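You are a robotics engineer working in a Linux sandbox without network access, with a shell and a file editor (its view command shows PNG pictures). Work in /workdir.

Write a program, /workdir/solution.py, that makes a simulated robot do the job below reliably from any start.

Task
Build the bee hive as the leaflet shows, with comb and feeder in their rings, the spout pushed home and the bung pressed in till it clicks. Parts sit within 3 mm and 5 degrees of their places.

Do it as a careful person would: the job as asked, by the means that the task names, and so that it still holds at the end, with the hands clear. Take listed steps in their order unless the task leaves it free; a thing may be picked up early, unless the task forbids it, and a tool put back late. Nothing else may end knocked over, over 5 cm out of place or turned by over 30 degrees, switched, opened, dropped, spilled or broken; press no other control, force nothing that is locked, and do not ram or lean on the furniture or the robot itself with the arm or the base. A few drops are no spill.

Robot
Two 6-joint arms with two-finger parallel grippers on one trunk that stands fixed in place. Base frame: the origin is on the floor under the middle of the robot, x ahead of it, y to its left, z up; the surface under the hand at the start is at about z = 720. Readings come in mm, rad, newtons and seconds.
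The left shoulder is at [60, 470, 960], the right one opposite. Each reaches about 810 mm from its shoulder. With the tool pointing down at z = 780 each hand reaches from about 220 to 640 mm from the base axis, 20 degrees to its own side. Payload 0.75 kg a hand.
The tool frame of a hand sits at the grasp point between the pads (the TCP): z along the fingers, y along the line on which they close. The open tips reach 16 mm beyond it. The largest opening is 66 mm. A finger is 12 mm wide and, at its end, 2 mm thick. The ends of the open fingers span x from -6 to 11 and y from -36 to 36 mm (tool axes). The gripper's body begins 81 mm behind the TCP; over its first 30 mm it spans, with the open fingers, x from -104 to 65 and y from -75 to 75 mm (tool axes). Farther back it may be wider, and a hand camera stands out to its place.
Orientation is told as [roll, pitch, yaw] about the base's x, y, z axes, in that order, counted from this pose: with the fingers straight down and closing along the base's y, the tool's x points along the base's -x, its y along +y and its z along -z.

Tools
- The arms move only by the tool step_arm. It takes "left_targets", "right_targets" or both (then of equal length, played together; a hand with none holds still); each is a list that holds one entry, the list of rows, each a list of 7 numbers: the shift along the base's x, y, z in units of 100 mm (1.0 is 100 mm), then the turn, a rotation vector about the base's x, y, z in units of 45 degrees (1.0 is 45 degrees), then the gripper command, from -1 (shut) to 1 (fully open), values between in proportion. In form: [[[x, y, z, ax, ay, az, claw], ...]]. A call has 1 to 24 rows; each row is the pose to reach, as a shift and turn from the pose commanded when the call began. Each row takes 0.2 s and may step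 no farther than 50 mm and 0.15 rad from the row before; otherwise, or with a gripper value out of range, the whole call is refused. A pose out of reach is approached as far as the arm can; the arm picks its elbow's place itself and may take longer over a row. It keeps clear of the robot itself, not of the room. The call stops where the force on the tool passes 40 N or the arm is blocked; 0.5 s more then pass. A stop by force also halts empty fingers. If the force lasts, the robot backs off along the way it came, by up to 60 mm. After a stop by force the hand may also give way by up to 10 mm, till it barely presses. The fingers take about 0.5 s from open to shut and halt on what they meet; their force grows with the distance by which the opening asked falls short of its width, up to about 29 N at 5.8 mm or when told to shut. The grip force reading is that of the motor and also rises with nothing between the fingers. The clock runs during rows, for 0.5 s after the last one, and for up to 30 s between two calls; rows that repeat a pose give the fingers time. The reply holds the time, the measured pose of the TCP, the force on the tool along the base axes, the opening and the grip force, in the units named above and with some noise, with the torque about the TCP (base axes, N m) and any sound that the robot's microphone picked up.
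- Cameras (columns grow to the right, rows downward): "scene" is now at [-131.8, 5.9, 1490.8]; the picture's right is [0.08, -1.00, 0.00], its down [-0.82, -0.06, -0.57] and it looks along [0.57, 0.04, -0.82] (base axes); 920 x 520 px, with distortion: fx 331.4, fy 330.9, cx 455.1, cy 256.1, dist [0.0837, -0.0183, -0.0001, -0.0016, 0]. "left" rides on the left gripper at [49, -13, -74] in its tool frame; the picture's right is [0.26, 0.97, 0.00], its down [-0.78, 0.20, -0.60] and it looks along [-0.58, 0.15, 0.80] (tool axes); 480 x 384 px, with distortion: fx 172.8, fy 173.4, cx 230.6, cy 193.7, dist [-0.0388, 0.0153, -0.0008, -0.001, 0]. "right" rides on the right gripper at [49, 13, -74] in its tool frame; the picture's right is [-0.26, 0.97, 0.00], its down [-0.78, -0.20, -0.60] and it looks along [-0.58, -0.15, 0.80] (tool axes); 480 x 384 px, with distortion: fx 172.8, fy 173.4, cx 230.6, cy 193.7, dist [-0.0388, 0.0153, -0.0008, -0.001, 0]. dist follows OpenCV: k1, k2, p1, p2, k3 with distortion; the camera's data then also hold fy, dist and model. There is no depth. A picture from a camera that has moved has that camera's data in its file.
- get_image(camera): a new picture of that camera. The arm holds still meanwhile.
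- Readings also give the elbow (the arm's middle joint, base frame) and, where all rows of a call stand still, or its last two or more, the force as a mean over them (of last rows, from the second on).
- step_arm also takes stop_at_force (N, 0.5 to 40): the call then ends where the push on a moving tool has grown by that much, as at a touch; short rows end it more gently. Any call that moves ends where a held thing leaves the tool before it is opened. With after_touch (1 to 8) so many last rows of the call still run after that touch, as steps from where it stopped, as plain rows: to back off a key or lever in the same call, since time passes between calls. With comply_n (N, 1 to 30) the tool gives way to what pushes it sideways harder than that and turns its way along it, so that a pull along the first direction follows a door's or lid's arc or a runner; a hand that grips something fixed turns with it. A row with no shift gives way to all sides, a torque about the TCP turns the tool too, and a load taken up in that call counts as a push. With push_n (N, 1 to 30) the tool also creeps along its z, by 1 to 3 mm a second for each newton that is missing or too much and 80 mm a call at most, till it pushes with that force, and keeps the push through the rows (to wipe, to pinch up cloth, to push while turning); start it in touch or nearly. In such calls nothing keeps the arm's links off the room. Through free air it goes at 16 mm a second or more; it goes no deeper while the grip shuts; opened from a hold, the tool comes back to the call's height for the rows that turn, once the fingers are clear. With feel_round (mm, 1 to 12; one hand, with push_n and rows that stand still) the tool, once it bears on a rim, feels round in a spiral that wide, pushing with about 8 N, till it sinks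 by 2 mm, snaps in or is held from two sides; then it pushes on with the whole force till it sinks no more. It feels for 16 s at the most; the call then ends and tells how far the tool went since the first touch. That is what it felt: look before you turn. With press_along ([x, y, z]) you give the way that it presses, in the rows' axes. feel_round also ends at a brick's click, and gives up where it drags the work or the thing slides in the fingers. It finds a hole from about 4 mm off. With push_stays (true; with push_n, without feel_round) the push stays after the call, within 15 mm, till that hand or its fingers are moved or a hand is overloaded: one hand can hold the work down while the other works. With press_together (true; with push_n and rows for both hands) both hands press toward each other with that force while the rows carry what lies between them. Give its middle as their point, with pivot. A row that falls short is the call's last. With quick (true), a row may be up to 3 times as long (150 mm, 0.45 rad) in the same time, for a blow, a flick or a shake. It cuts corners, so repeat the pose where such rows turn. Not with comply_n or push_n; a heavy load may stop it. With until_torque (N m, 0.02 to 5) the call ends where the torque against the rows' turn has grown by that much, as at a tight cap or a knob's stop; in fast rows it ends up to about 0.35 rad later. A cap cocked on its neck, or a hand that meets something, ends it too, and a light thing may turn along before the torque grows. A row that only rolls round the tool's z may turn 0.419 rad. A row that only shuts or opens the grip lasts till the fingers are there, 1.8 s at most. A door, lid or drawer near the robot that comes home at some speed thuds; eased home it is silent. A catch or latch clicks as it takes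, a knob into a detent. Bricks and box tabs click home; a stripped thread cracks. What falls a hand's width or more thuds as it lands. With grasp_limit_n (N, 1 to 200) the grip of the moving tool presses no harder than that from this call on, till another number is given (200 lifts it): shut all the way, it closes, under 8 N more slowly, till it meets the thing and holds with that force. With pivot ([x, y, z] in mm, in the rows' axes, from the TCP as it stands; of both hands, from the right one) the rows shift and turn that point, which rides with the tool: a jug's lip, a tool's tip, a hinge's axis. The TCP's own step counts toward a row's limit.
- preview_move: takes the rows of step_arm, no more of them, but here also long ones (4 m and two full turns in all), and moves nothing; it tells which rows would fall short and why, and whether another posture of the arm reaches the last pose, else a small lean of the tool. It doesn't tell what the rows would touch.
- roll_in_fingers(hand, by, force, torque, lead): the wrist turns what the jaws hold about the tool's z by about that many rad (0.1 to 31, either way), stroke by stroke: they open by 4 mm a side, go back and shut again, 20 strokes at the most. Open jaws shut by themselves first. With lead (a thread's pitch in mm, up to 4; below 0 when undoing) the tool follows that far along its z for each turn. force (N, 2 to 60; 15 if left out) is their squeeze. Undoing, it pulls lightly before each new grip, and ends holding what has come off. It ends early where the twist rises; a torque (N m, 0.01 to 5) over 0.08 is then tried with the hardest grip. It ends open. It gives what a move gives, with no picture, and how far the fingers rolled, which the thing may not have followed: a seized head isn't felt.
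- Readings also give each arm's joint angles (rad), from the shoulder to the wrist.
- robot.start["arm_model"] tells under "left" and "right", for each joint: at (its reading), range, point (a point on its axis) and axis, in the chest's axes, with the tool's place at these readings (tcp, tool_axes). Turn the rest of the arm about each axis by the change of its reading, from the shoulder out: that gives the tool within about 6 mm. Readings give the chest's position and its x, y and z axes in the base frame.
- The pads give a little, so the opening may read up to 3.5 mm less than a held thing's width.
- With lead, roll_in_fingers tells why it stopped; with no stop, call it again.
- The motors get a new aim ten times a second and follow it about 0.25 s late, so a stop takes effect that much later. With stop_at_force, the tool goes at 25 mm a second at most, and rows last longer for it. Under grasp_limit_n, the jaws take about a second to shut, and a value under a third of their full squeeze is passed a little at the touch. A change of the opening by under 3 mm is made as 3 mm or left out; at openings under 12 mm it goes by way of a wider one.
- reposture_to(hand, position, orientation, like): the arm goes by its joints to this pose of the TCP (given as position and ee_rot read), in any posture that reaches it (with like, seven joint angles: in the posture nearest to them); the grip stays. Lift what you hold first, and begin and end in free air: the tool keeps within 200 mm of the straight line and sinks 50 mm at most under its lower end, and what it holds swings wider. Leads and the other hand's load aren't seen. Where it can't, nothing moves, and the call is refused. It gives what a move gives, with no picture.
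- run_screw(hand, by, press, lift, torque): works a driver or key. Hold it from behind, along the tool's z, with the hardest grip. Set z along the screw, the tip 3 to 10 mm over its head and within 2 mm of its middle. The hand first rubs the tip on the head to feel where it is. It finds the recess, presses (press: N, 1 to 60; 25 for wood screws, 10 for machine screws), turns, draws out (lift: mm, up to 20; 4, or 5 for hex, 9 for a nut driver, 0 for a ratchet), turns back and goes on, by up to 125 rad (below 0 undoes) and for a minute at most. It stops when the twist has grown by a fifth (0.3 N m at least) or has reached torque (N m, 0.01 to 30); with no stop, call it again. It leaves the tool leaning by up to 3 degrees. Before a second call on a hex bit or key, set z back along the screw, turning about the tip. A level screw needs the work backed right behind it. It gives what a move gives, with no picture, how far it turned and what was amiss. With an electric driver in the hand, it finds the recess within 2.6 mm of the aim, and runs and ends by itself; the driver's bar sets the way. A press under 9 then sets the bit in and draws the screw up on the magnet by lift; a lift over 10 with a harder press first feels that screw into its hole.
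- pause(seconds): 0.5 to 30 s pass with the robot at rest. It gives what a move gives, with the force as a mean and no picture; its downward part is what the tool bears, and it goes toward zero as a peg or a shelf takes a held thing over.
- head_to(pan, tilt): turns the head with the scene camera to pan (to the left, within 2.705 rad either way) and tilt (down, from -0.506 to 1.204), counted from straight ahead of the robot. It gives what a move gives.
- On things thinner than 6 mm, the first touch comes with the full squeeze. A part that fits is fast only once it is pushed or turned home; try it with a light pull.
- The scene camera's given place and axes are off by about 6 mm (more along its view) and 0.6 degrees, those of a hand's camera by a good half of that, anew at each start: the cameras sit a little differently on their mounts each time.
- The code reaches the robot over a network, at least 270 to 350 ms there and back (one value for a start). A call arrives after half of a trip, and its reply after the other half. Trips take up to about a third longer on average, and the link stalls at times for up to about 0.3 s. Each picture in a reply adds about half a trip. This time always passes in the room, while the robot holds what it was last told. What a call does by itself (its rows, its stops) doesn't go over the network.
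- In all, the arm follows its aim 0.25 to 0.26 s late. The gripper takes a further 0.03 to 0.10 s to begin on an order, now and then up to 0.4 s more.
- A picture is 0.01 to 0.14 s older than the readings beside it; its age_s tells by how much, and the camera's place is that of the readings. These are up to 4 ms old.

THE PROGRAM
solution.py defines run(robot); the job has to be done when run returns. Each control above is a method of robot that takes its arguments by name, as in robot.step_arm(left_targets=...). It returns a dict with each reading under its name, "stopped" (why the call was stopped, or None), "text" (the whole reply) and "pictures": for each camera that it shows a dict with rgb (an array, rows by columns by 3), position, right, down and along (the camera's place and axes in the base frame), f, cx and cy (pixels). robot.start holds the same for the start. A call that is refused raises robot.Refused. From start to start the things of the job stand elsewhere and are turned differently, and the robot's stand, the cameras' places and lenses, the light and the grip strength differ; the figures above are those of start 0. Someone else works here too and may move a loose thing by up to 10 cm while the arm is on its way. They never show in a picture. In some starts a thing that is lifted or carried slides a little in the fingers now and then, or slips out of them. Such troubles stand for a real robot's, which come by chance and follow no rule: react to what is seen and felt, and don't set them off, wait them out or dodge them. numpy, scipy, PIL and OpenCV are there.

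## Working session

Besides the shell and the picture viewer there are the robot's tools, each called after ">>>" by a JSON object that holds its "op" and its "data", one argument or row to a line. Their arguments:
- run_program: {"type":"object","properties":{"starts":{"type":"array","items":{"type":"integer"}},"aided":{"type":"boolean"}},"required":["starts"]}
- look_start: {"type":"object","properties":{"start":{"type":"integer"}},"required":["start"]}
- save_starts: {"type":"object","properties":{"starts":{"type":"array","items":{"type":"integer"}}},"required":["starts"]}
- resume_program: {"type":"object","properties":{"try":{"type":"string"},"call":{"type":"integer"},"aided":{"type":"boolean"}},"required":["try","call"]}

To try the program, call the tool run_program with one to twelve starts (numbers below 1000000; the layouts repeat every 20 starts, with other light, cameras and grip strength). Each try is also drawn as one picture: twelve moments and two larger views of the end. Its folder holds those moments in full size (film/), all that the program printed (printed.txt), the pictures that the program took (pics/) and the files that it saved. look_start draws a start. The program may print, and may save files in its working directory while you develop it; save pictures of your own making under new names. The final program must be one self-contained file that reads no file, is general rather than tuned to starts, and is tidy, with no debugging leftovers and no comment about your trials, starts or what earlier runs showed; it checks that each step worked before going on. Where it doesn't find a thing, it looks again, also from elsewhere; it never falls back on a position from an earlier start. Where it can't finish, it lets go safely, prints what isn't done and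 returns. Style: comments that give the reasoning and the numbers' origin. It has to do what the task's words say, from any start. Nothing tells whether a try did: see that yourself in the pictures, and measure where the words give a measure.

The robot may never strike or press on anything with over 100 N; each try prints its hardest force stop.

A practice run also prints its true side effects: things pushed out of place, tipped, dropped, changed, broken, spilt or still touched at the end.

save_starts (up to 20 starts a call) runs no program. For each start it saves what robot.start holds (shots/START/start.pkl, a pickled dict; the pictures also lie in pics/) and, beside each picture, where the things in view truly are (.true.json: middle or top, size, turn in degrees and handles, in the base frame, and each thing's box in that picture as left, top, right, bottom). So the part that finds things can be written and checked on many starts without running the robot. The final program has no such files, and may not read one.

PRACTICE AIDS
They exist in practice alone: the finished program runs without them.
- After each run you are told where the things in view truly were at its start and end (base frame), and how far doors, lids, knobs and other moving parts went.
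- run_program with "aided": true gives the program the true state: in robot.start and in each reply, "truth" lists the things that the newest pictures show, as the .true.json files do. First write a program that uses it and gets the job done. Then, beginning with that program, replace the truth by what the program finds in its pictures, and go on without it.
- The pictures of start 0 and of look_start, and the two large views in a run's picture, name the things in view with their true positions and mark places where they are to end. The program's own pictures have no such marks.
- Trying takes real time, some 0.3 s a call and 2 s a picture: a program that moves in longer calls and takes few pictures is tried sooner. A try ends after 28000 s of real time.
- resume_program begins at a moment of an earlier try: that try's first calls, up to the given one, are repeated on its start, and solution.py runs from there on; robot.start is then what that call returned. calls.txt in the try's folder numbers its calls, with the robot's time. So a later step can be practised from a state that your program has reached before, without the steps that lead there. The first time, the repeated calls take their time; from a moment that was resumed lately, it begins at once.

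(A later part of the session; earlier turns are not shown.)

```bash
cd /workdir/dev; export OMP_NUM_THREADS=1; ./n.sh 030_start112 90 140 | cut -c1-200 | head -40; cat rq.py; cat > k44.py <<'EOF'
from lib import *
j=job_at('030_start114',9,-1); w=j.world; name='feeder'; shape=SHAPES[name]; ways=grasps(name)
print(w.pose(name)[:3,3],w.pose('floor')[:3,3],[ (n,w.pose(n)[:3,3]) for n in j.loose()])
for poses in j.free_places(name,rest=shape.rests[1]):
    out=[]
    for T in poses:
        up=j.plan(name, ways, alike(name, T @ inv(shape.rests[1]) @ shape.rests[0]), 25 * Z, here=T)
        lay=j.plan(name,ways,alike(name,T),25*Z)
        out.append('%d%d'%(bool(lay),bool(up)))
    print(poses[0][:3,3],out,flush=True)
EOF
time python3 k44.py
```

```text
[92] INJECT comb 7
[92] SETBACK the left arm injected drop
[93]   to_go comb [ 55.5 286.2  63.1]
[94] grip left (14.0,) 14.00 0.00
[98]   search scene spout [(0.3, [446.0, 120.0, 735.0], 0), (0.3, [445.0, 121.0, 735.0], 0)]
[98]   search scene bung [(0.35, [561.0, -189.0, 724.0], 1), (0.34, [562.0, -190.0, 724.0], 1)]
[98] === step 3 ('comb',) t=239 cpu=31
[100]   search left comb []
[104]   search right comb []
[107]   search scene comb [(0.31, [417.0, -526.0, 803.0], 0), (0.31, [417.0, -527.0, 803.0], 0)]
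[109]   search right comb [(0.31, [422.0, -549.0, 807.0], -1), (0.31, [422.0, -549.0, 807.0], -1)]
[109]   track right comb FAIL met 0.30 sc 0.26 sh 1.00 chi -1
[109]   track right comb FAIL met 0.35 sc 0.27 sh 0.75 chi -1
[111]   search right comb [(0.22, [406.0, -522.0, 803.0], 0), (0.21, [392.0, -553.0, 767.0], -1)]
[111]   track right comb FAIL met 0.23 sc 0.23 sh 1.00 chi -1
[111]   track right comb FAIL met 0.30 sc 0.21 sh 0.85 chi -1
[111]   track right comb FAIL met 0.23 sc 0.20 sh 1.00 chi -1
[111]   track right comb FAIL met 0.26 sc 0.22 sh 0.99 chi -1
[114]   search left comb [(0.36, [504.0, 346.0, 752.0], 0), (0.33, [506.0, 346.0, 752.0], 0)]
[114]   track left comb FAIL met 0.29 sc 0.32 sh 0.92 chi -1
[114]   track left comb FAIL met 0.30 sc 0.34 sh 0.90 chi -1
[116]   search left comb []
[119]   search right comb []
[122]   search left comb [(0.26, [605.0, 86.0, 806.0], 0), (0.25, [606.0, 88.0, 806.0], 0)]
[122]   track left comb FAIL met 0.29 sc 0.33 sh 1.00 chi -1
[124]   search left comb [(0.2, [633.0, 118.0, 806.0], 0)]
[124]   track left comb FAIL met 0.22 sc 0.21 sh 1.00 chi -1
[127]   search right comb [(0.24, [525.0, 102.0, 806.0], 0), (0.23, [525.0, 102.0, 806.0], 0)]
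[127]   track right comb FAIL met 0.28 sc 0.24 sh 1.00 chi -1
[129]   search right comb [(0.21, [608.0, 91.0, 806.0], 0)]
[132]   search right comb []
[135]   search right comb [(0.26, [526.0, -590.0, 752.0], 0), (0.25, [372.0, -619.0, 807.0], -1)]
[135]   track right comb FAIL met 0.27 sc 0.25 sh 1.00 chi -1
[135]   track right comb FAIL met 0.29 sc 0.26 sh 1.00 chi -1
[135]   track right comb FAIL met 0.26 sc 0.23 sh 0.99 chi -1
[137]   search right comb [(0.2, [368.0, -606.0, 803.0], 0)]
[137]   track right comb FAIL met 0.22 sc 0.23 sh 0.98 chi -1
[140]   search right comb [(0.27, [580.0, -556.0, 772.0], 0), (0.25, [578.0, -560.0, 772.0], 0)]
[140]   track right comb FAIL met 0.27 sc 0.25 sh 0.65 chi -1
[140]   track right comb FAIL met 0.29 sc 0.23 sh 0.65 chi -1
"""rq.py run n:name ... : crops round the best logged fit in each picture, plain and with the outline"""
from lib import *
R=Run(sys.argv[1]); tiles=[]
for a in sys.argv[2:]:
    n,_,nm=a.partition(':'); p=R.pic(int(n)); best=None
    for e in R.tracks:
        if e['n']==int(n) and nm in e['name'] and e['T'] is not None:
            w=R.world(e); si=w.sight(p,e['name']); s=si.match(e['T'],0)[0]
            if best is None or s>best[0]: best=(s,e,si)
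    s,e,si=best; T=e['T']; pts=p.pixels(apply(T,SHAPES[e['name']].skin))
    c=(pts.min(0)+pts.max(0))/2; h=max((pts.max(0)-pts.min(0)).max()*.8,25); size=320
    k=size/2/h; M=np.array([[k,0,size/2-c[0]*k],[0,k,size/2-c[1]*k]])
    im=cv2.warpAffine(p.rgb[:,:,::-1].astype(np.uint8),M,(size,size),flags=cv2.INTER_CUBIC); plain=im.copy()
    for u in p.pixels(apply(T,si.edges(T)[0][:,:3])): cv2.circle(im,tuple(int(round(x*8)) for x in M@np.r_[u,1]),9,(0,255,0),-1,cv2.LINE_AA,3)
    cv2.putText(im,f'{n} {p.camera} {s:.2f} {e["ok"]}',(4,16),0,.5,(255,255,255),1); tiles+=[plain,im]
while len(tiles)%4: tiles.append(tiles[0]*0)
cv2.imwrite('/workdir/dev/v.png',np.vstack([np.hstack(tiles[i:i+4]) for i in range(0,len(tiles),4)]))
[563.89 273.24 755.51] [460.28  33.35 719.89] [('lid', array([ 631.38, -418.81,  726.94])), ('floor', array([460.28,  33.35, 719.89])), ('feeder', array([563.89, 273.24, 755.51])), ('bung', array([459.13, 330.01, 727.99]))]
[645.14 121.78 735.03] ['00', '00', '00', '10', '00', '00', '00', '00', '01']
[660.14 -13.22 735.03] ['00', '00', '00', '00', '00', '00', '00', '00', '00']
[ 540.14 -148.22  743.03] ['01', '01', '01', '01', '00', '00', '00', '00', '00']
[570.14 211.78 743.03] ['01', '00', '10', '10', '10', '00', '01', '01', '01']
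[660.14  61.78 735.03] ['00', '00', '00', '00', '00', '00', '00', '00', '00']
[630.14 -73.22 735.03] ['00', '01', '00', '00', '00', '00', '00', '00', '00']
[ 480.14 -163.22  743.03] ['01', '00', '01', '01', '01', '00', '00', '00', '00']
[ 630.14 -133.22  743.03] ['01', '01', '01', '00', '00', '00', '00', '00', '00']
[ 435.14 -208.22  743.03] ['01', '00', '01', '01', '01', '01', '00', '00', '01']
[ 525.14 -208.22  743.03] ['01', '01', '01', '01', '00', '00', '00', '00', '01']
[ 585.14 -193.22  743.03] ['01', '01', '01', '00', '00', '00', '00', '00', '00']
[585.14 271.78 743.03] ['01', '01', '10', '10', '00', '10', '01', '01', '01']
[630.14 226.78 743.03] ['01', '00', '00', '10', '00', '00', '00', '01', '01']
[ 480.14 -253.22  743.03] ['01', '01', '01', '01', '01', '01', '01', '01', '01']
real	0m20.336s
user	0m20.316s
sys	0m0.016s
```

```bash
cd /workdir/dev; export OMP_NUM_THREADS=1; python3 - <<'EOF'
from lib import *
R=Run('030_start112'); ims=[]
for n in (100,107,114,116):
    p=R.pic(n); e=R.pics[n][0]; t=[x for x in e['rep'].get('truth') or [] if 'comb' in x['name']]; print(n,p.camera,t)
    im=p.rgb[:,:,::-1].astype(np.uint8)
    ims.append(cv2.resize(im[100:340,250:550] if p.camera=='scene' else im,(720,576),interpolation=cv2.INTER_CUBIC))
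cv2.imwrite('v.png',np.vstack([np.hstack(ims[:2]),np.hstack(ims[2:])]))
EOF
```

```text
100 left [{'name': 'wax comb', 'centre': [509.0, 357.0, 747.0], 'size': [50.0, 50.0, 32.0], 'yaw': 104.0, 'tilt': 83, 'foot_top_z': [719.0, 774.0]}]
107 scene [{'name': 'wax comb', 'centre': [509.0, 357.0, 747.0], 'size': [50.0, 50.0, 32.0], 'yaw': 104.0, 'tilt': 83, 'foot_top_z': [719.0, 774.0]}]
114 left [{'name': 'wax comb', 'centre': [509.0, 357.0, 747.0], 'size': [50.0, 50.0, 32.0], 'yaw': 104.0, 'tilt': 83, 'foot_top_z': [719.0, 774.0]}]
116 left [{'name': 'wax comb', 'centre': [509.0, 357.0, 747.0], 'size': [50.0, 50.0, 32.0], 'yaw': 104.0, 'tilt': 83, 'foot_top_z': [719.0, 774.0]}]
```

View /workdir/dev/v.png

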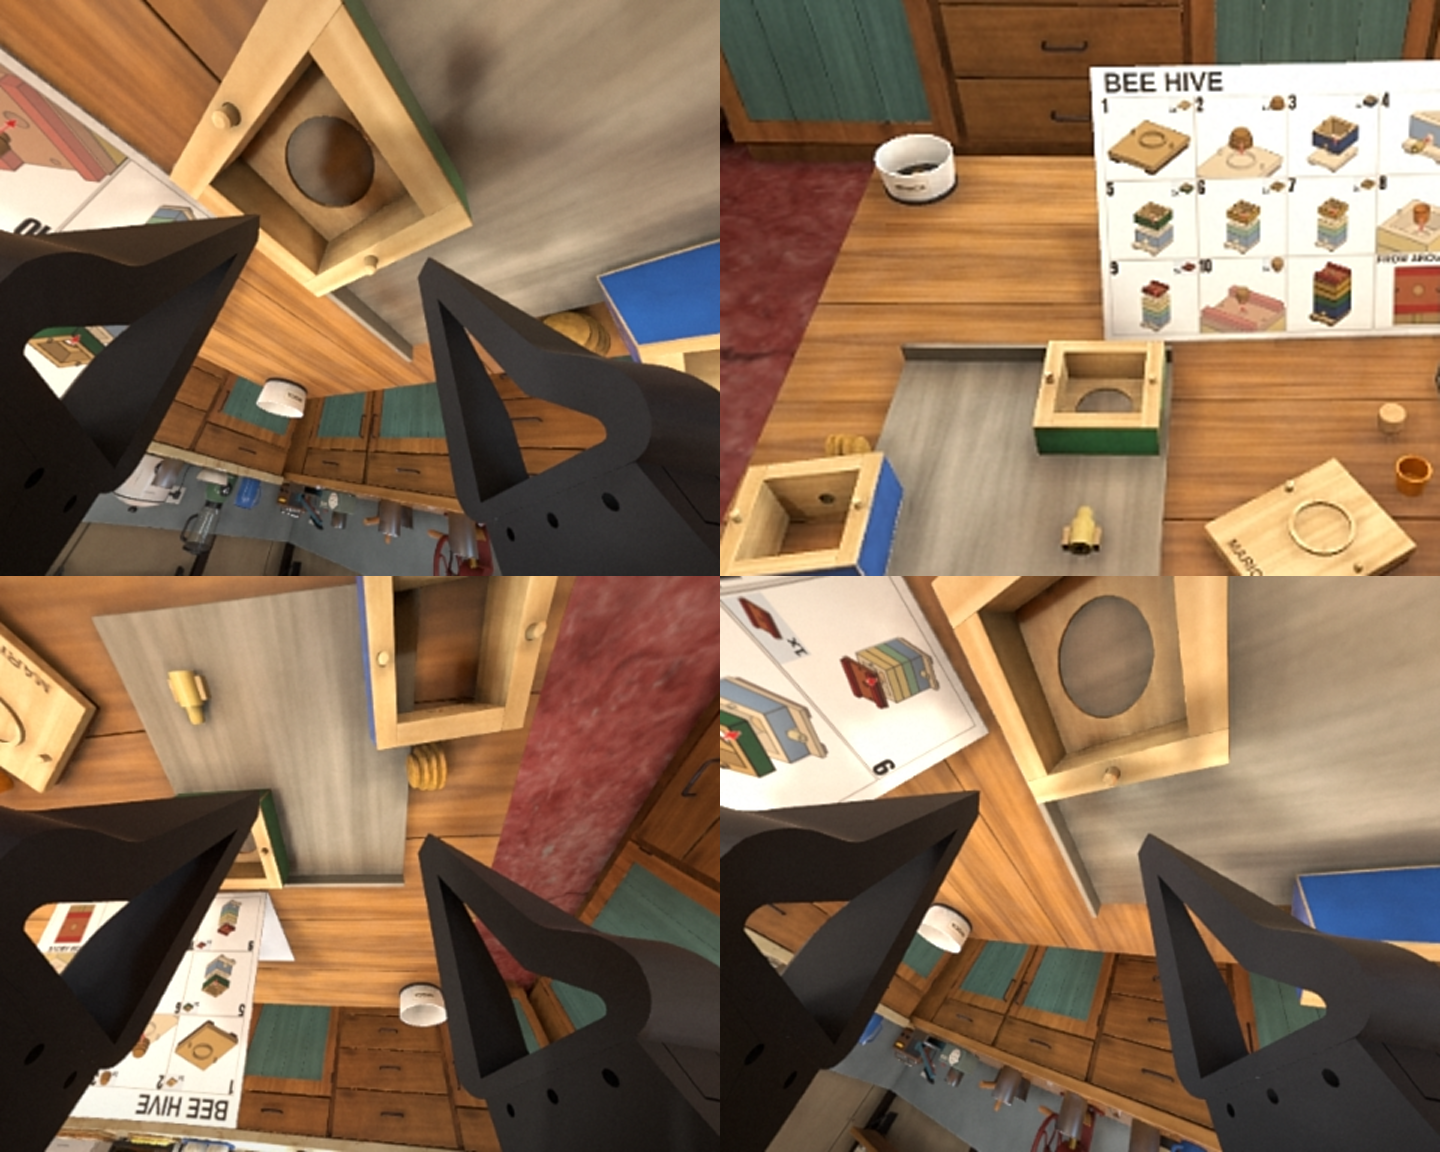

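```bash
cd /workdir/dev; export OMP_NUM_THREADS=1; ./n.sh 030_start112 113 117 all | cut -c1-170; cat k36.py; grep -n "search left comb \[(0.[3-9]" /workdir/runs/030_start112/notes.txt | head; python3 k36.py 030_start112:114:comb
```

```text
[114]   search left comb [(0.36, [504.0, 346.0, 752.0], 0), (0.33, [506.0, 346.0, 752.0], 0)]
[114]   track left comb FAIL met 0.29 sc 0.32 sh 0.92 chi -1
[114]   track left comb FAIL met 0.30 sc 0.34 sh 0.90 chi -1
[114]   track left comb ok met 0.34 sc 0.38 sh 0.63 chi 2 r [8.7 0.1 2.2] [-6.6 -2.   0.7]
[114]   track left comb ok met 0.31 sc 0.32 sh 0.70 chi 1 r [-4.7 -3.6 -3.6] [ 1.6 -5.3 -0.1]
[116]   search left comb []
"""all candidates of look_for: k36.py run:n:name ..."""
from lib import *
last={}
f0=Sight.fit
def fit(s,*a):
    r=f0(s,*a); last['met']=max(last.get('met',0),r[3]); return r
Sight.fit=fit
t0=World.track
def trk(w,p,name,*a):
    last.clear(); ok=t0(w,p,name,*a); c=apply(w.pose(name),SHAPES[name].centre)
    print('     ',ok,'met %.2f sc %.2f tilt %d off %d'%(last['met'],w.score(p,name),np.degrees(np.arccos(np.clip(w.pose(name)[2,2],-1,1))),norm(c-TR['centre'])),c.round()); return ok
World.track=trk
for a in sys.argv[1:]:
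    run,n,name=a.split(':'); n=int(n); R=Run(run); e=[e for e in R.tracks if e['n']==n and e['name']==name][0]
    st=[s for s in R.log if s['kind']=='state' and s['n']<=n][-1]; j=Job.__new__(Job); j.__dict__.update(pickle.loads(st['state'])); j.world=w=R.world(e); j.fallen=set()
    TR=[t for c in R.log if c['kind']=='call' and c['n']<=n for t in c['rep'].get('truth') or [] if name.split()[0] in t['name']][-1]
    print(a,'true tilt',round(TR['tilt']),TR['centre']); j.look_for(R.pic(n),name,[(w.pose(name)[:3,3],130)])
114:[114]   search left comb [(0.36, [504.0, 346.0, 752.0], 0), (0.33, [506.0, 346.0, 752.0], 0)]
167:[150]   search left comb [(0.38, [604.0, 145.0, 806.0], 0), (0.37, [604.0, 146.0, 806.0], 0)]
219:[182]   search left comb [(0.34, [604.0, 147.0, 806.0], 0), (0.33, [505.0, 347.0, 752.0], 0)]
274:[212]   search left comb [(0.37, [604.0, 146.0, 806.0], 0), (0.36, [605.0, 144.0, 806.0], 0)]
306:[235]   search left comb [(0.39, [501.0, 346.0, 752.0], 0), (0.35, [502.0, 360.0, 756.0], -1)]
311:[237]   search left comb [(0.35, [507.0, 345.0, 752.0], 0), (0.35, [507.0, 345.0, 752.0], 0)]
334:[247]   search left comb [(0.34, [505.0, 345.0, 752.0], 0), (0.34, [505.0, 344.0, 752.0], 0)]
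339:[249]   search left comb [(0.4, [501.0, 347.0, 752.0], 0), (0.38, [502.0, 360.0, 756.0], -1)]
344:[251]   search left comb [(0.3, [502.0, 372.0, 752.0], 0), (0.3, [502.0, 371.0, 752.0], 0)]
349:[253]   search left comb [(0.41, [496.0, 350.0, 752.0], 0), (0.36, [498.0, 347.0, 752.0], 0)]
030_start112:114:comb true tilt 83 [509.0, 357.0, 747.0]
      False met 0.29 sc 0.36 tilt 108 off 8 [501. 361. 747.]
      False met 0.29 sc 0.34 tilt 108 off 6 [505. 361. 747.]
      True met 0.30 sc 0.23 tilt 112 off 134 [399. 393. 817.]
      False met 0.26 sc 0.28 tilt 0 off 8 [506. 360. 740.]
```

```bash
cd /workdir/dev; cat > t.py <<'EOF'
from ed import *
sub('g_job.py','''        A round part may have toppled even untouched, and a flat one that was dropped may
        lean on something. Such a pose has to fit a little better than the usual one.''','''        A round part may have toppled even untouched, and one that was dropped may
        lean on something. Such a pose has to fit a little better than the usual one.''')
sub('g_job.py','[0, 10] if handled and not shape.round else [0]','[0, 10] if handled else [0]')
sub('g_job.py','''    # Lying, it has its x up. Then it can also be held end to end, where room is short.
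    ends = shift(10 if name == 'comb' else 1, 0, SHAPES[name].centre[2])
    return ways + [(ends if azimuth % 180 else shift(1, 0, z)) @ turn(Y, 90) @ grasp(0 * Z, azimuth, lean)
                   for azimuth in (0, 90, 180, 270) for lean in range(-50, 51, 5)]
''','''    # Lying, it has its x up. Then it can also be held end to end, where room is short.
    ways += [shift(1, 0, z) @ turn(Y, 90) @ grasp(0 * Z, azimuth, lean)
             for azimuth in (0, 180) for lean in range(-50, 51, 5)]
    height, slant = (8, 18) if name == 'comb' else (1, 0)
    return ways + [shift(*SHAPES[name].centre) @ turn(Y, 90 + slant) @ grasp((0, aside, height), azimuth, lean)
                   for aside in (0, -5, 5) for azimuth in (90, 270) for lean in LEANS]
''')
sub('g_job.py','''        world.pinch(name, side, G)
''','''        if abs(G[2, 1]) > 0.7:      # held end to end, a part that lay at a slant turns flat to the pads
            G = G @ PAD @ pose(aligning(Y, G[2, :3] * np.sign(G[2, 1]))) @ inv(PAD)
        world.pinch(name, side, G)
''')
sub('g_job.py','''                stopovers.append((self.free_places(name, rest=world.rest(name)),))
''','''                rests = [shape.rests[1]] * bool(world.pose(name)[2, 2] < -0.7) + [world.rest(name)]
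                stopovers += [(self.free_places(name, rest=rest),) for rest in rests]
''')
sub('g_job.py','''        down where one does. Failing that it is laid where it can be stood up, or
        first brought out into the open as it is.''','''        down where one does. Failing that it is laid where it can be stood up, or
        anyhow if it is upturned, or first brought out into the open as it is.''')
sub('g_job.py','''        for name in ('feeder', 'bung', 'comb'):
            if norm(keep_off - self.world.pose(name)[:3, 3]).min() < 112 + SHAPES[name].radius:
''','''        for name in ('feeder', 'bung', 'comb'):
            if name in self.fallen:
                self.make_sure_of(name)
            if norm(keep_off - self.world.pose(name)[:3, 3]).min() < 112 + SHAPES[name].radius:
''')
EOF
python3 t.py; export OMP_NUM_THREADS=1; python3 k36.py 030_start112:114:comb;  python3 k37.py 030_start120:3 030_start129:3 030_start117:3 029_start100:3 030_start116:5; grep -n "world.pose(" ../src/g_job.py | grep -v "pose(name)\|pose(side)" | head -50
```

```text
030_start112:114:comb true tilt 83 [509.0, 357.0, 747.0]
      False met 0.29 sc 0.36 tilt 108 off 8 [501. 361. 747.]
      False met 0.29 sc 0.36 tilt 108 off 8 [501. 361. 747.]
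      False met 0.29 sc 0.34 tilt 108 off 6 [505. 361. 747.]
      True met 0.32 sc 0.29 tilt 106 off 9 [500. 360. 746.]
      True met 0.30 sc 0.23 tilt 112 off 134 [399. 393. 817.]
      False met 0.30 sc 0.25 tilt 107 off 130 [403. 391. 814.]
      False met 0.26 sc 0.28 tilt 0 off 8 [506. 360. 740.]
      False met 0.28 sc 0.28 tilt 0 off 8 [506. 360. 740.]
030_start120:3 comb [568.   254.66 757.1 ] axis [ 0.93  0.1  -0.35] in green [  3.5  -13.29  23.49]
  any None 1
  direct None 1
030_start129:3 comb [574.16 184.1  756.87] axis [ 0.56  0.76 -0.33] in green [14.07  7.22 23.63]
  any None 0
  direct None 0
030_start117:3 comb [471.69  93.6  759.75] axis [ 0.89  0.02 -0.46] in green [ 0.15 13.73 24.49]
  any (np.float64(5.2), 'left', np.float64(44.0), array([-0.14, -0.25, -0.96])) 0
  direct None 1
029_start100:3 comb [557.76 258.65 756.27] axis [ 0.94  0.1  -0.32] in green [ 8.12 -2.15 23.16]
  any (np.float64(2.4), 'left', np.float64(52.0), array([-0.01,  0.  , -1.  ])) 0
  direct None 0
030_start116:5 spout [339.14 143.36 731.05] axis [-0.85 -0.53  0.  ] in green [-153.62  161.5     2.9 ]
  any None 1
  direct None 2
128:        world.put(name, camera, inv(world.pose(camera)) @ T, spread(5, 4))
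176:            seat = world.pose(SEATS[name][0]) @ SEATS[name][1]
219:            last = heading(world.pose(f'{side} camera')[:3, 3] - centre)
295:        self.chocks = self.world.pose('spout')
427:        keep_off = [*keep_off, world.pose('floor')[:3, 3]]
428:        groups += [(world.pose(board), SHAPES[board].solids[1:]) for board in BOARDS]
462:                      key=lambda other: norm(world.pose(other)[:3, 3] - here))
511:        centre = np.mean([self.world.pose(board)[:3, 3] for board in BOARDS], 0) - 80 * X
517:        way = np.linspace(apply(self.world.pose('floor'), SHAPES['floor'].centre), site[:3, 3], 8)
530:        here, middle = world.pose('floor'), shift(*shape.centre)
564:            offset, degrees = miss('floor', world.pose('floor'), goal)
640:        seat, watcher = inv(world.pose(base)) @ goal, other_side(side)
645:            self.travel(side, inverse(side, world.pose(base) @ seat @ shift(0, 0, before) @ G))
718:        T = world.pose('blue frame') @ plan.grasp
722:        poses = {hand: world.pose(hand) for hand in SIDES}
726:        self.slide(helper, shift(*20 * inward) @ world.pose(helper) @ shift(0, 0, -40))
752:                        world.pose('spout')[:3, 3], itertools.cycle([across, across, -across, -across]))
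779:            if miss('bung', self.world.pose('bung'), self.seat('bung'))[1] > 15:
821:        if norm((world.pose('spout') - self.chocks)[:3, 3]) > 10:
831:        axis = world.pose('spout')[:3, 2]
856:        inward = world.pose('floor')[:3, 1]
```

```bash
cd /workdir/dev; cat > t.py <<'EOF'
from ed import *
sub('g_job.py','''    height, slant = (8, 18) if name == 'comb' else (1, 0)
''','''    height, slant, offset = (10, 18, 11) if name == 'comb' else (1, 0, 7)
''')
sub('g_job.py','for aside in (0, -5, 5) for azimuth in (90, 270) for lean in LEANS]','for aside in (0, -offset, offset) for azimuth in (90, 270) for lean in LEANS]')
sub('g_job.py','''    return (G[2, 2] > -0.1) + abs(G[2, 1]) + 2.5 * (name == 'comb' and width_of(name, G) == 36)
''','''    off_axis = abs(G[2, 1]) > 0.7 and abs((G @ PAD)[1, 3]) > 1
    return (G[2, 2] > -0.1) + abs(G[2, 1]) + off_axis + 2.5 * (name == 'comb' and width_of(name, G) == 36)
''')
EOF
python3 t.py; export OMP_NUM_THREADS=1; python3 k37.py 030_start120:3 030_start129:3 030_start117:3 029_start100:3 030_start116:5; python3 k32.py 030_start129:3 030_start116:5
```

```text
030_start120:3 comb [568.   254.66 757.1 ] axis [ 0.93  0.1  -0.35] in green [  3.5  -13.29  23.49]
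  any None 1
  direct None 1
030_start129:3 comb [574.16 184.1  756.87] axis [ 0.56  0.76 -0.33] in green [14.07  7.22 23.63]
  any (np.float64(6.1), 'left', np.float64(44.0), array([ 0.14, -0.12, -0.98])) 0
  direct None 0
030_start117:3 comb [471.69  93.6  759.75] axis [ 0.89  0.02 -0.46] in green [ 0.15 13.73 24.49]
  any (np.float64(5.2), 'left', np.float64(44.0), array([-0.14, -0.25, -0.96])) 0
  direct None 0
029_start100:3 comb [557.76 258.65 756.27] axis [ 0.94  0.1  -0.32] in green [ 8.12 -2.15 23.16]
  any (np.float64(2.5), 'left', np.float64(52.0), array([ 0.01, -0.17, -0.99])) 0
  direct None 0
030_start116:5 spout [339.14 143.36 731.05] axis [-0.85 -0.53  0.  ] in green [-153.62  161.5     2.9 ]
  any None 1
  direct None 2
030_start129:3 comb [574.16 184.1  756.87] axis [ 0.56  0.76 -0.33] hive [425.41 -23.24 720.05] -143.2752105248742
   8.5 left [-0.28  0.18 -0.94] inf [ -4.05 -33.12  -5.  ] 0.0 1.0
   8.5 right [-0.28  0.18 -0.94] inf [ -4.05 -33.12  -5.  ] 0.0 1.0
   6.93 left [-0.14  0.08 -0.99] inf [ -4.05 -33.12  -5.  ] 0.0 1.0
  reach 4.04 left [ 0.14 -0.12 -0.98] 0.06 [10.05 33.12 -5.  ] 4.04 1.0
  reach 4.04 left [ 0.14 -0.12 -0.98] 0.33 [ -4.05 -33.12  -5.  ] 4.04 1.0
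  reach 2.99 left [ 0.28 -0.22 -0.94] 0.0 [10.05 33.12 -5.  ] 2.99 1.0
030_start116:5 spout [339.14 143.36 731.05] axis [-0.85 -0.53  0.  ] hive [416.4   81.54 721.1 ] -135.70185017913553
   2.76 left [ 0.18 -0.29 -0.94] inf [ -2.2 -28.   16. ] 0.0 1.0
   2.76 left [ 0.18 -0.29 -0.94] inf [ 8.2 28.  16. ] 0.0 1.0
   2.76 right [ 0.18 -0.29 -0.94] inf [ -2.2 -28.   16. ] 0.0 1.0
  reach 2.26 left [ 0.09 -0.15 -0.98] 0.14 [-8.75 28.   -5.  ] 2.26 1.0
  reach -0.13 left [-0. -0. -1.] 0.0 [-8.75 28.   -5.  ] -0.13 1.0
  reach -2.3 left [-0. -0. -1.] 0.0 [-8.75 28.   -5.  ] -2.3 1.0
```

```bash
cd /workdir/dev; cat > t.py <<'EOF'
from ed import *
sub('g_job.py','''        itself, good, room_here = Solids([(here, SHAPES[name].solids)]), [], {}
''','''        itself, good, room_here = Solids([(here, SHAPES[name].solids)]), [], {}
        least = 2.5 if len(self.shunned) < 2 else 0.5       # after two setbacks a graze is worth the risk
''')
sub('g_job.py','if room > 2.5:','if room > least:',2)
EOF
python3 t.py; cat wrap.py | head -120; bash mock.sh 2>&1 | tail -25
```

```text
# ======== development wrapper
import sys, pickle, time, traceback, base64, zlib
np.set_printoptions(precision=2, suppress=True, linewidth=200)
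LOG = []; NOTE = []; CALLS = [CALL0]
def note(*a):
    NOTE.append('[%d] ' % CALLS[0] + ' '.join(('%.2f' % x) if isinstance(x, float) else str(x) for x in a))
class Tap:
    def __init__(s, r): s.r = r; s.start = r.start; s.Refused = r.Refused
    def __getattr__(s, k):
        f = getattr(s.r, k)
        def g(**kw):
            rep = f(**kw); CALLS[0] += 1
            LOG.append(dict(kind='call', n=CALLS[0], f=k, kw=kw, rep={a: b for a, b in rep.items() if a != 'pictures'}))
            if k == 'get_image': LOG[-1]['pic'] = {a: b for a, b in rep['pictures'][kw['camera']].items() if a != 'rgb'}
            for l in rep['text'].split('\n'):
                if any(w in l.lower() for w in ('sound', 'click', 'thud', 'heard', 'microph')): note('SOUND', l[:200])
            if rep.get('stopped'): note('STOPPED', rep['stopped'])
            return rep
        return g
def _spy(cls, name, after):
    f = getattr(cls, name)
    def g(self, *a, **k):
        r = f(self, *a, **k); after(self, r, *a, **k); return r
    setattr(cls, name, g)
_last = {}
_spy(Sight, 'fit', lambda s, r, *a: r[3] >= _last.get('met', 0) and _last.update(met=r[3], T=r[0], share=s.edges(r[0])[1], score=s.match(r[0], 0)[0]))
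_upd = World.update
def upd(self, measure, R, gate=np.inf):
    r, H = measure(); _last['chi'] = float(r @ np.linalg.solve(H @ self.P @ H.T + R, r)); _last['r'] = r
    return _upd(self, measure, R, gate)
World.update = upd
_trk = World.track
def trk(self, pic, name, *a):
    _last.clear(); LOG.append(dict(kind='track', n=CALLS[0], name=name, cam=pic.camera, world=pickle.dumps(self.__dict__)))
    ok = _trk(self, pic, name, *a); r = _last.get('r', np.zeros(6)); LOG[-1].update(ok=ok, T=_last.get('T'))
    note('  track', pic.camera, name, 'ok' if ok else 'FAIL', 'met %.2f sc %.2f sh %.2f chi %.0f' % (_last['met'], _last['score'], _last['share'], _last.get('chi', -1)), 'r', np.round(r[:3], 1), np.round(r[3:] / DEG, 1))
    return ok
World.track = trk
_spy(World, 'search', lambda s, r, pic, name, *a, **k: note('  search', pic.camera, name, [(round(float(x), 2), F[:3, 3].round().tolist(), round(F[2, 2])) for x, F in r[:2]]))
_spy(Rig, 'settle', lambda s, r, side, T, *a, **k: note('  settle', side, r, (s.world.pose(side)[:3, 3] - T[:3, 3]).round(1)))
_spy(Rig, 'grip', lambda s, r, side, *a, **k: note('grip', side, a, s.world.opening[side], s.reply[side + '_gripper_force']))
_spy(Rig, 'press', lambda s, r, side, T, f, *a, **k: note('  press', side, f, (s.world.pose(side) - T)[:3, 3].round(1), s.reply.get(side + '_mean force')))
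_spy(Job, 'plan', lambda s, r, name, *a, **k: r and 'here' not in k and note('plan', name, r.side, float(r.cost), 'G', r.grasp[:3, 3].round(), 'z', r.grasp[:3, 2], 'goal', r.goal[:3, 3].round()))
_spy(Job, 'plan_drag', lambda s, r, *a: note('drag', r[0], 'z', r[1][:3, 2], 'to', r[2][-1][:3, 3].round(), heading(r[2][0][:3, 0]), heading(r[2][-1][:3, 0])))
_spy(Job, 'to_go', lambda s, r, name: (NOTE[-1].endswith(str(r.round(1))) or note('  to_go', name, r.round(1))))
_miss = miss
def miss(name, T, goal):
    r = _miss(name, T, goal); note('  miss', name, r[0].round(1), float(r[1])); return r
_drv = Rig.drive
def drv(self, side, path, *a, **k):
    e = dict(kind='drive', n=CALLS[0], side=side, q0=self.world.q[side].copy(), aim0=self.aim[side].copy(), trim=self.trim[side].copy(), path=path - self.world.error(side), held=self.held(side), free=(a[0] if a else k.get('free', True)))
    try: return _drv(self, side, path, *a, **k)
    finally: e.update(q1=self.world.q[side].copy(), aim1=self.aim[side].copy()); LOG.append(e)
Rig.drive = drv
_cmd = Rig.command
def cmd(self, side, commands, *a, **k):
    e = dict(kind='cmd', n=CALLS[0], side=side, q0=self.world.q[side].copy(), aim=self.aim[side].copy(), trim=self.trim[side].copy(), commands=np.array(commands), held=self.held(side))
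    try: return _cmd(self, side, commands, *a, **k)
    finally: e['q1'] = self.world.q[side].copy(); LOG.append(e)
Rig.command = cmd
_sb = Setback.__init__
def sb(self, *a): note('SETBACK', *a); Exception.__init__(self, *a)
Setback.__init__ = sb
def _guard(f):
    def g(*a, **k):
        try: return f(*a, **k)
        except Setback: raise
        except Exception: note('CRASH', traceback.format_exc()[-1200:]); raise
    return g
for _n in ('free_hands', 'overview', 'survey', 'clear_site', 'lay_floor', 'place'): setattr(Job, _n, functools.wraps(getattr(Job, _n))(_guard(getattr(Job, _n))))
_steps = Job.steps
def steps(self):
    out = []
    for i, (nm, f) in enumerate(_steps(self)):
        def g(f=f, i=i):
            if i > LAST: raise KeyboardInterrupt
            LOG.append(dict(kind='state', n=CALLS[0], step=i, state=pickle.dumps({k: (v.__dict__ if k == 'world' else v) for k, v in self.__dict__.items() if k not in ('robot', 'reply')})))
            note('=== step', i, getattr(f, '__name__', None) or f.args, 't=%.0f cpu=%.0f' % (self.reply['t'], time.process_time())); return f()
        if i >= FIRST: out.append((nm, g))
    return out
Job.steps = steps
if STATE:
    def init(self, robot):
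        d = pickle.loads(zlib.decompress(base64.b64decode(STATE))); w = World(); w.__dict__ = d.pop('world'); self.__dict__.update(d); self.world = w; self.robot = robot; self.reply = robot.start
    Job.__init__ = init; Job.begin = lambda s: None
    _ov = Job.overview
    Job.overview = lambda s: _ov(s) if CALLS[0] > CALL0 else None
_run = run
def run(robot):
    t0 = time.time()
    try: _run(Tap(robot))
    except KeyboardInterrupt: pass
    except Exception: note(traceback.format_exc()[-1500:] if not isinstance(sys.exc_info()[1], Setback) else 'END ' + str(sys.exc_info()[1]))
    open('notes.txt', 'w').write('\n'.join(NOTE) + '\n'); pickle.dump(LOG, open('log.pkl', 'wb'))
    print('real %.0f s, cpu %.0f s, calls %d' % (time.time() - t0, time.process_time(), CALLS[0]), '|', NOTE[-1][-300:])
0 cpu 20 sim 547 calls 197 pics 102 fee:l0 flo:l10 com:l0 blu:l10 spo:l10 spo:l10 back 0.92 blu:l10 gre:l0 yel:r30 yel:r30 fee:l10 lid:r30 bun:r30 lid:l20
1 cpu 25 sim 539 calls 203 pics 105 bun:r0 flo:r20 com:l20 blu:l0 spo:l10 spo:l10 back 0.92 blu:r10 gre:l20 yel:r10 yel:r0 fee:r40 fee:r20 lid:r10 bun:r10 lid:r20
2 cpu 19 sim 498 calls 183 pics 99 flo:r10 com:l20 blu:l0 spo:l10 spo:l10 back 0.98 blu:r10 gre:l20 yel:r10 yel:r10 fee:r30 lid:r10 bun:r20 lid:r20
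3 cpu 22 sim 528 calls 195 pics 102 bun:r0 flo:r20 com:l10 blu:l10 spo:l10 spo:l10 back 0.98 blu:r10 gre:l20 yel:r10 yel:r0 fee:r10 lid:r20 bun:r20 lid:r20
4 cpu 26 sim 541 calls 204 pics 105 fee:r0 bun:r0 flo:r0 com:l20 blu:l0 spo:l10 spo:l10 back 0.83 blu:r0 gre:l20 yel:r0 yel:r10 fee:r0 lid:r0 bun:r0 lid:r10
5 cpu 19 sim 517 calls 184 pics 99 flo:l10 com:l10 blu:l0 spo:l10 spo:l10 back 0.93 blu:l10 gre:l0 yel:r20 yel:r20 fee:r30 lid:r30 bun:r30 lid:l20
6 cpu 20 sim 532 calls 196 pics 102 bun:r0 flo:r20 com:l20 blu:l0 spo:l10 spo:l10 back 0.96 blu:r10 gre:l20 yel:r10 yel:r0 fee:r10 lid:r10 bun:r10 lid:r20
7 cpu 20 sim 519 calls 189 pics 101 flo:r20 flo:r10 com:l20 blu:l20 spo:l10 spo:l10 back 0.98 blu:r10 gre:l20 yel:r10 yel:r0 fee:r10 lid:r10 bun:r20 lid:r20
8 cpu 26 sim 585 calls 213 pics 105 bun:r0 flo:r10 com:l30 blu:l30 spo:l10 spo:l10 back 0.88 blu:r0 gre:l30 yel:r0 yel:r0 fee:r40 fee:r20 lid:r10 bun:r10 lid:r10
9 cpu 20 sim 553 calls 202 pics 104 fee:r0 flo:l40 flo:r10 com:l20 blu:l0 spo:l10 spo:l10 back 0.98 blu:l10 gre:l20 yel:r0 yel:r0 fee:r20 lid:r20 bun:r20 lid:r20
10 cpu 22 sim 553 calls 204 pics 104 fee:r0 flo:r20 flo:r10 com:l20 blu:l0 spo:l10 spo:l10 back 0.98 blu:r10 gre:l0 yel:r10 yel:r10 fee:r10 lid:r10 bun:r20 lid:r20
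11 cpu 18 sim 527 calls 194 pics 102 fee:r0 flo:r30 com:l20 blu:l20 spo:l10 spo:l10 back 0.98 blu:r10 gre:l20 yel:r10 yel:r0 fee:r10 lid:r20 bun:r40 lid:r20
12 cpu 18 sim 538 calls 197 pics 102 fee:r0 flo:r30 com:l40 blu:l30 spo:l10 spo:l10 back 0.89 blu:r0 gre:l30 yel:r0 yel:r0 fee:r0 lid:r0 bun:r10 lid:r10
13 cpu 22 sim 531 calls 194 pics 102 bun:r0 flo:r0 com:l40 blu:l40 spo:l10 spo:l15 back 0.81 blu:r0 gre:l40 yel:r0 yel:r0 fee:r0 lid:r0 bun:r0 lid:r0
14 cpu 23 sim 594 calls 216 pics 108 fee:l0 bun:r30 flo:l30 com:l10 blu:l0 spo:l10 spo:l10 back 1.12 blu:l10 gre:l20 yel:r30 yel:r30 fee:l20 lid:r0 lid:r40 bun:r40 lid:l30
15 cpu 22 sim 520 calls 192 pics 102 bun:r0 flo:r10 com:l20 blu:l0 spo:l10 spo:l10 back 0.98 blu:r10 gre:l20 yel:r10 yel:r10 fee:r10 lid:r10 bun:r10 lid:r20
16 cpu 20 sim 535 calls 190 pics 100 flo:l20 com:l0 blu:l0 spo:l10 spo:l10 back 1.12 blu:l10 gre:l0 yel:r30 yel:r30 fee:r30 lid:r50 bun:l30 lid:l10
17 cpu 23 sim 528 calls 194 pics 102 bun:r0 flo:r10 com:l30 blu:l30 spo:l10 spo:l10 back 0.90 blu:r0 gre:l30 yel:r0 yel:r10 fee:r30 lid:r0 bun:r0 lid:r10
18 cpu 19 sim 529 calls 192 pics 99 flo:r0 com:l40 blu:l40 spo:l10 spo:l15 back 0.81 blu:r0 gre:r20 yel:r0 yel:r10 fee:r10 lid:r0 bun:r20 lid:r0
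19 cpu 23 sim 584 calls 217 pics 107 fee:r0 bun:r30 flo:r30 flo:r10 com:l20 blu:l0 spo:l10 spo:l10 back 0.98 blu:r10 gre:l20 yel:r10 yel:r10 fee:r10 lid:r10 bun:r20 lid:r20
```

```bash
cd /workdir/dev; python3 mk.py; cp -r ../src ../src_031
```

```text
(no output)
```

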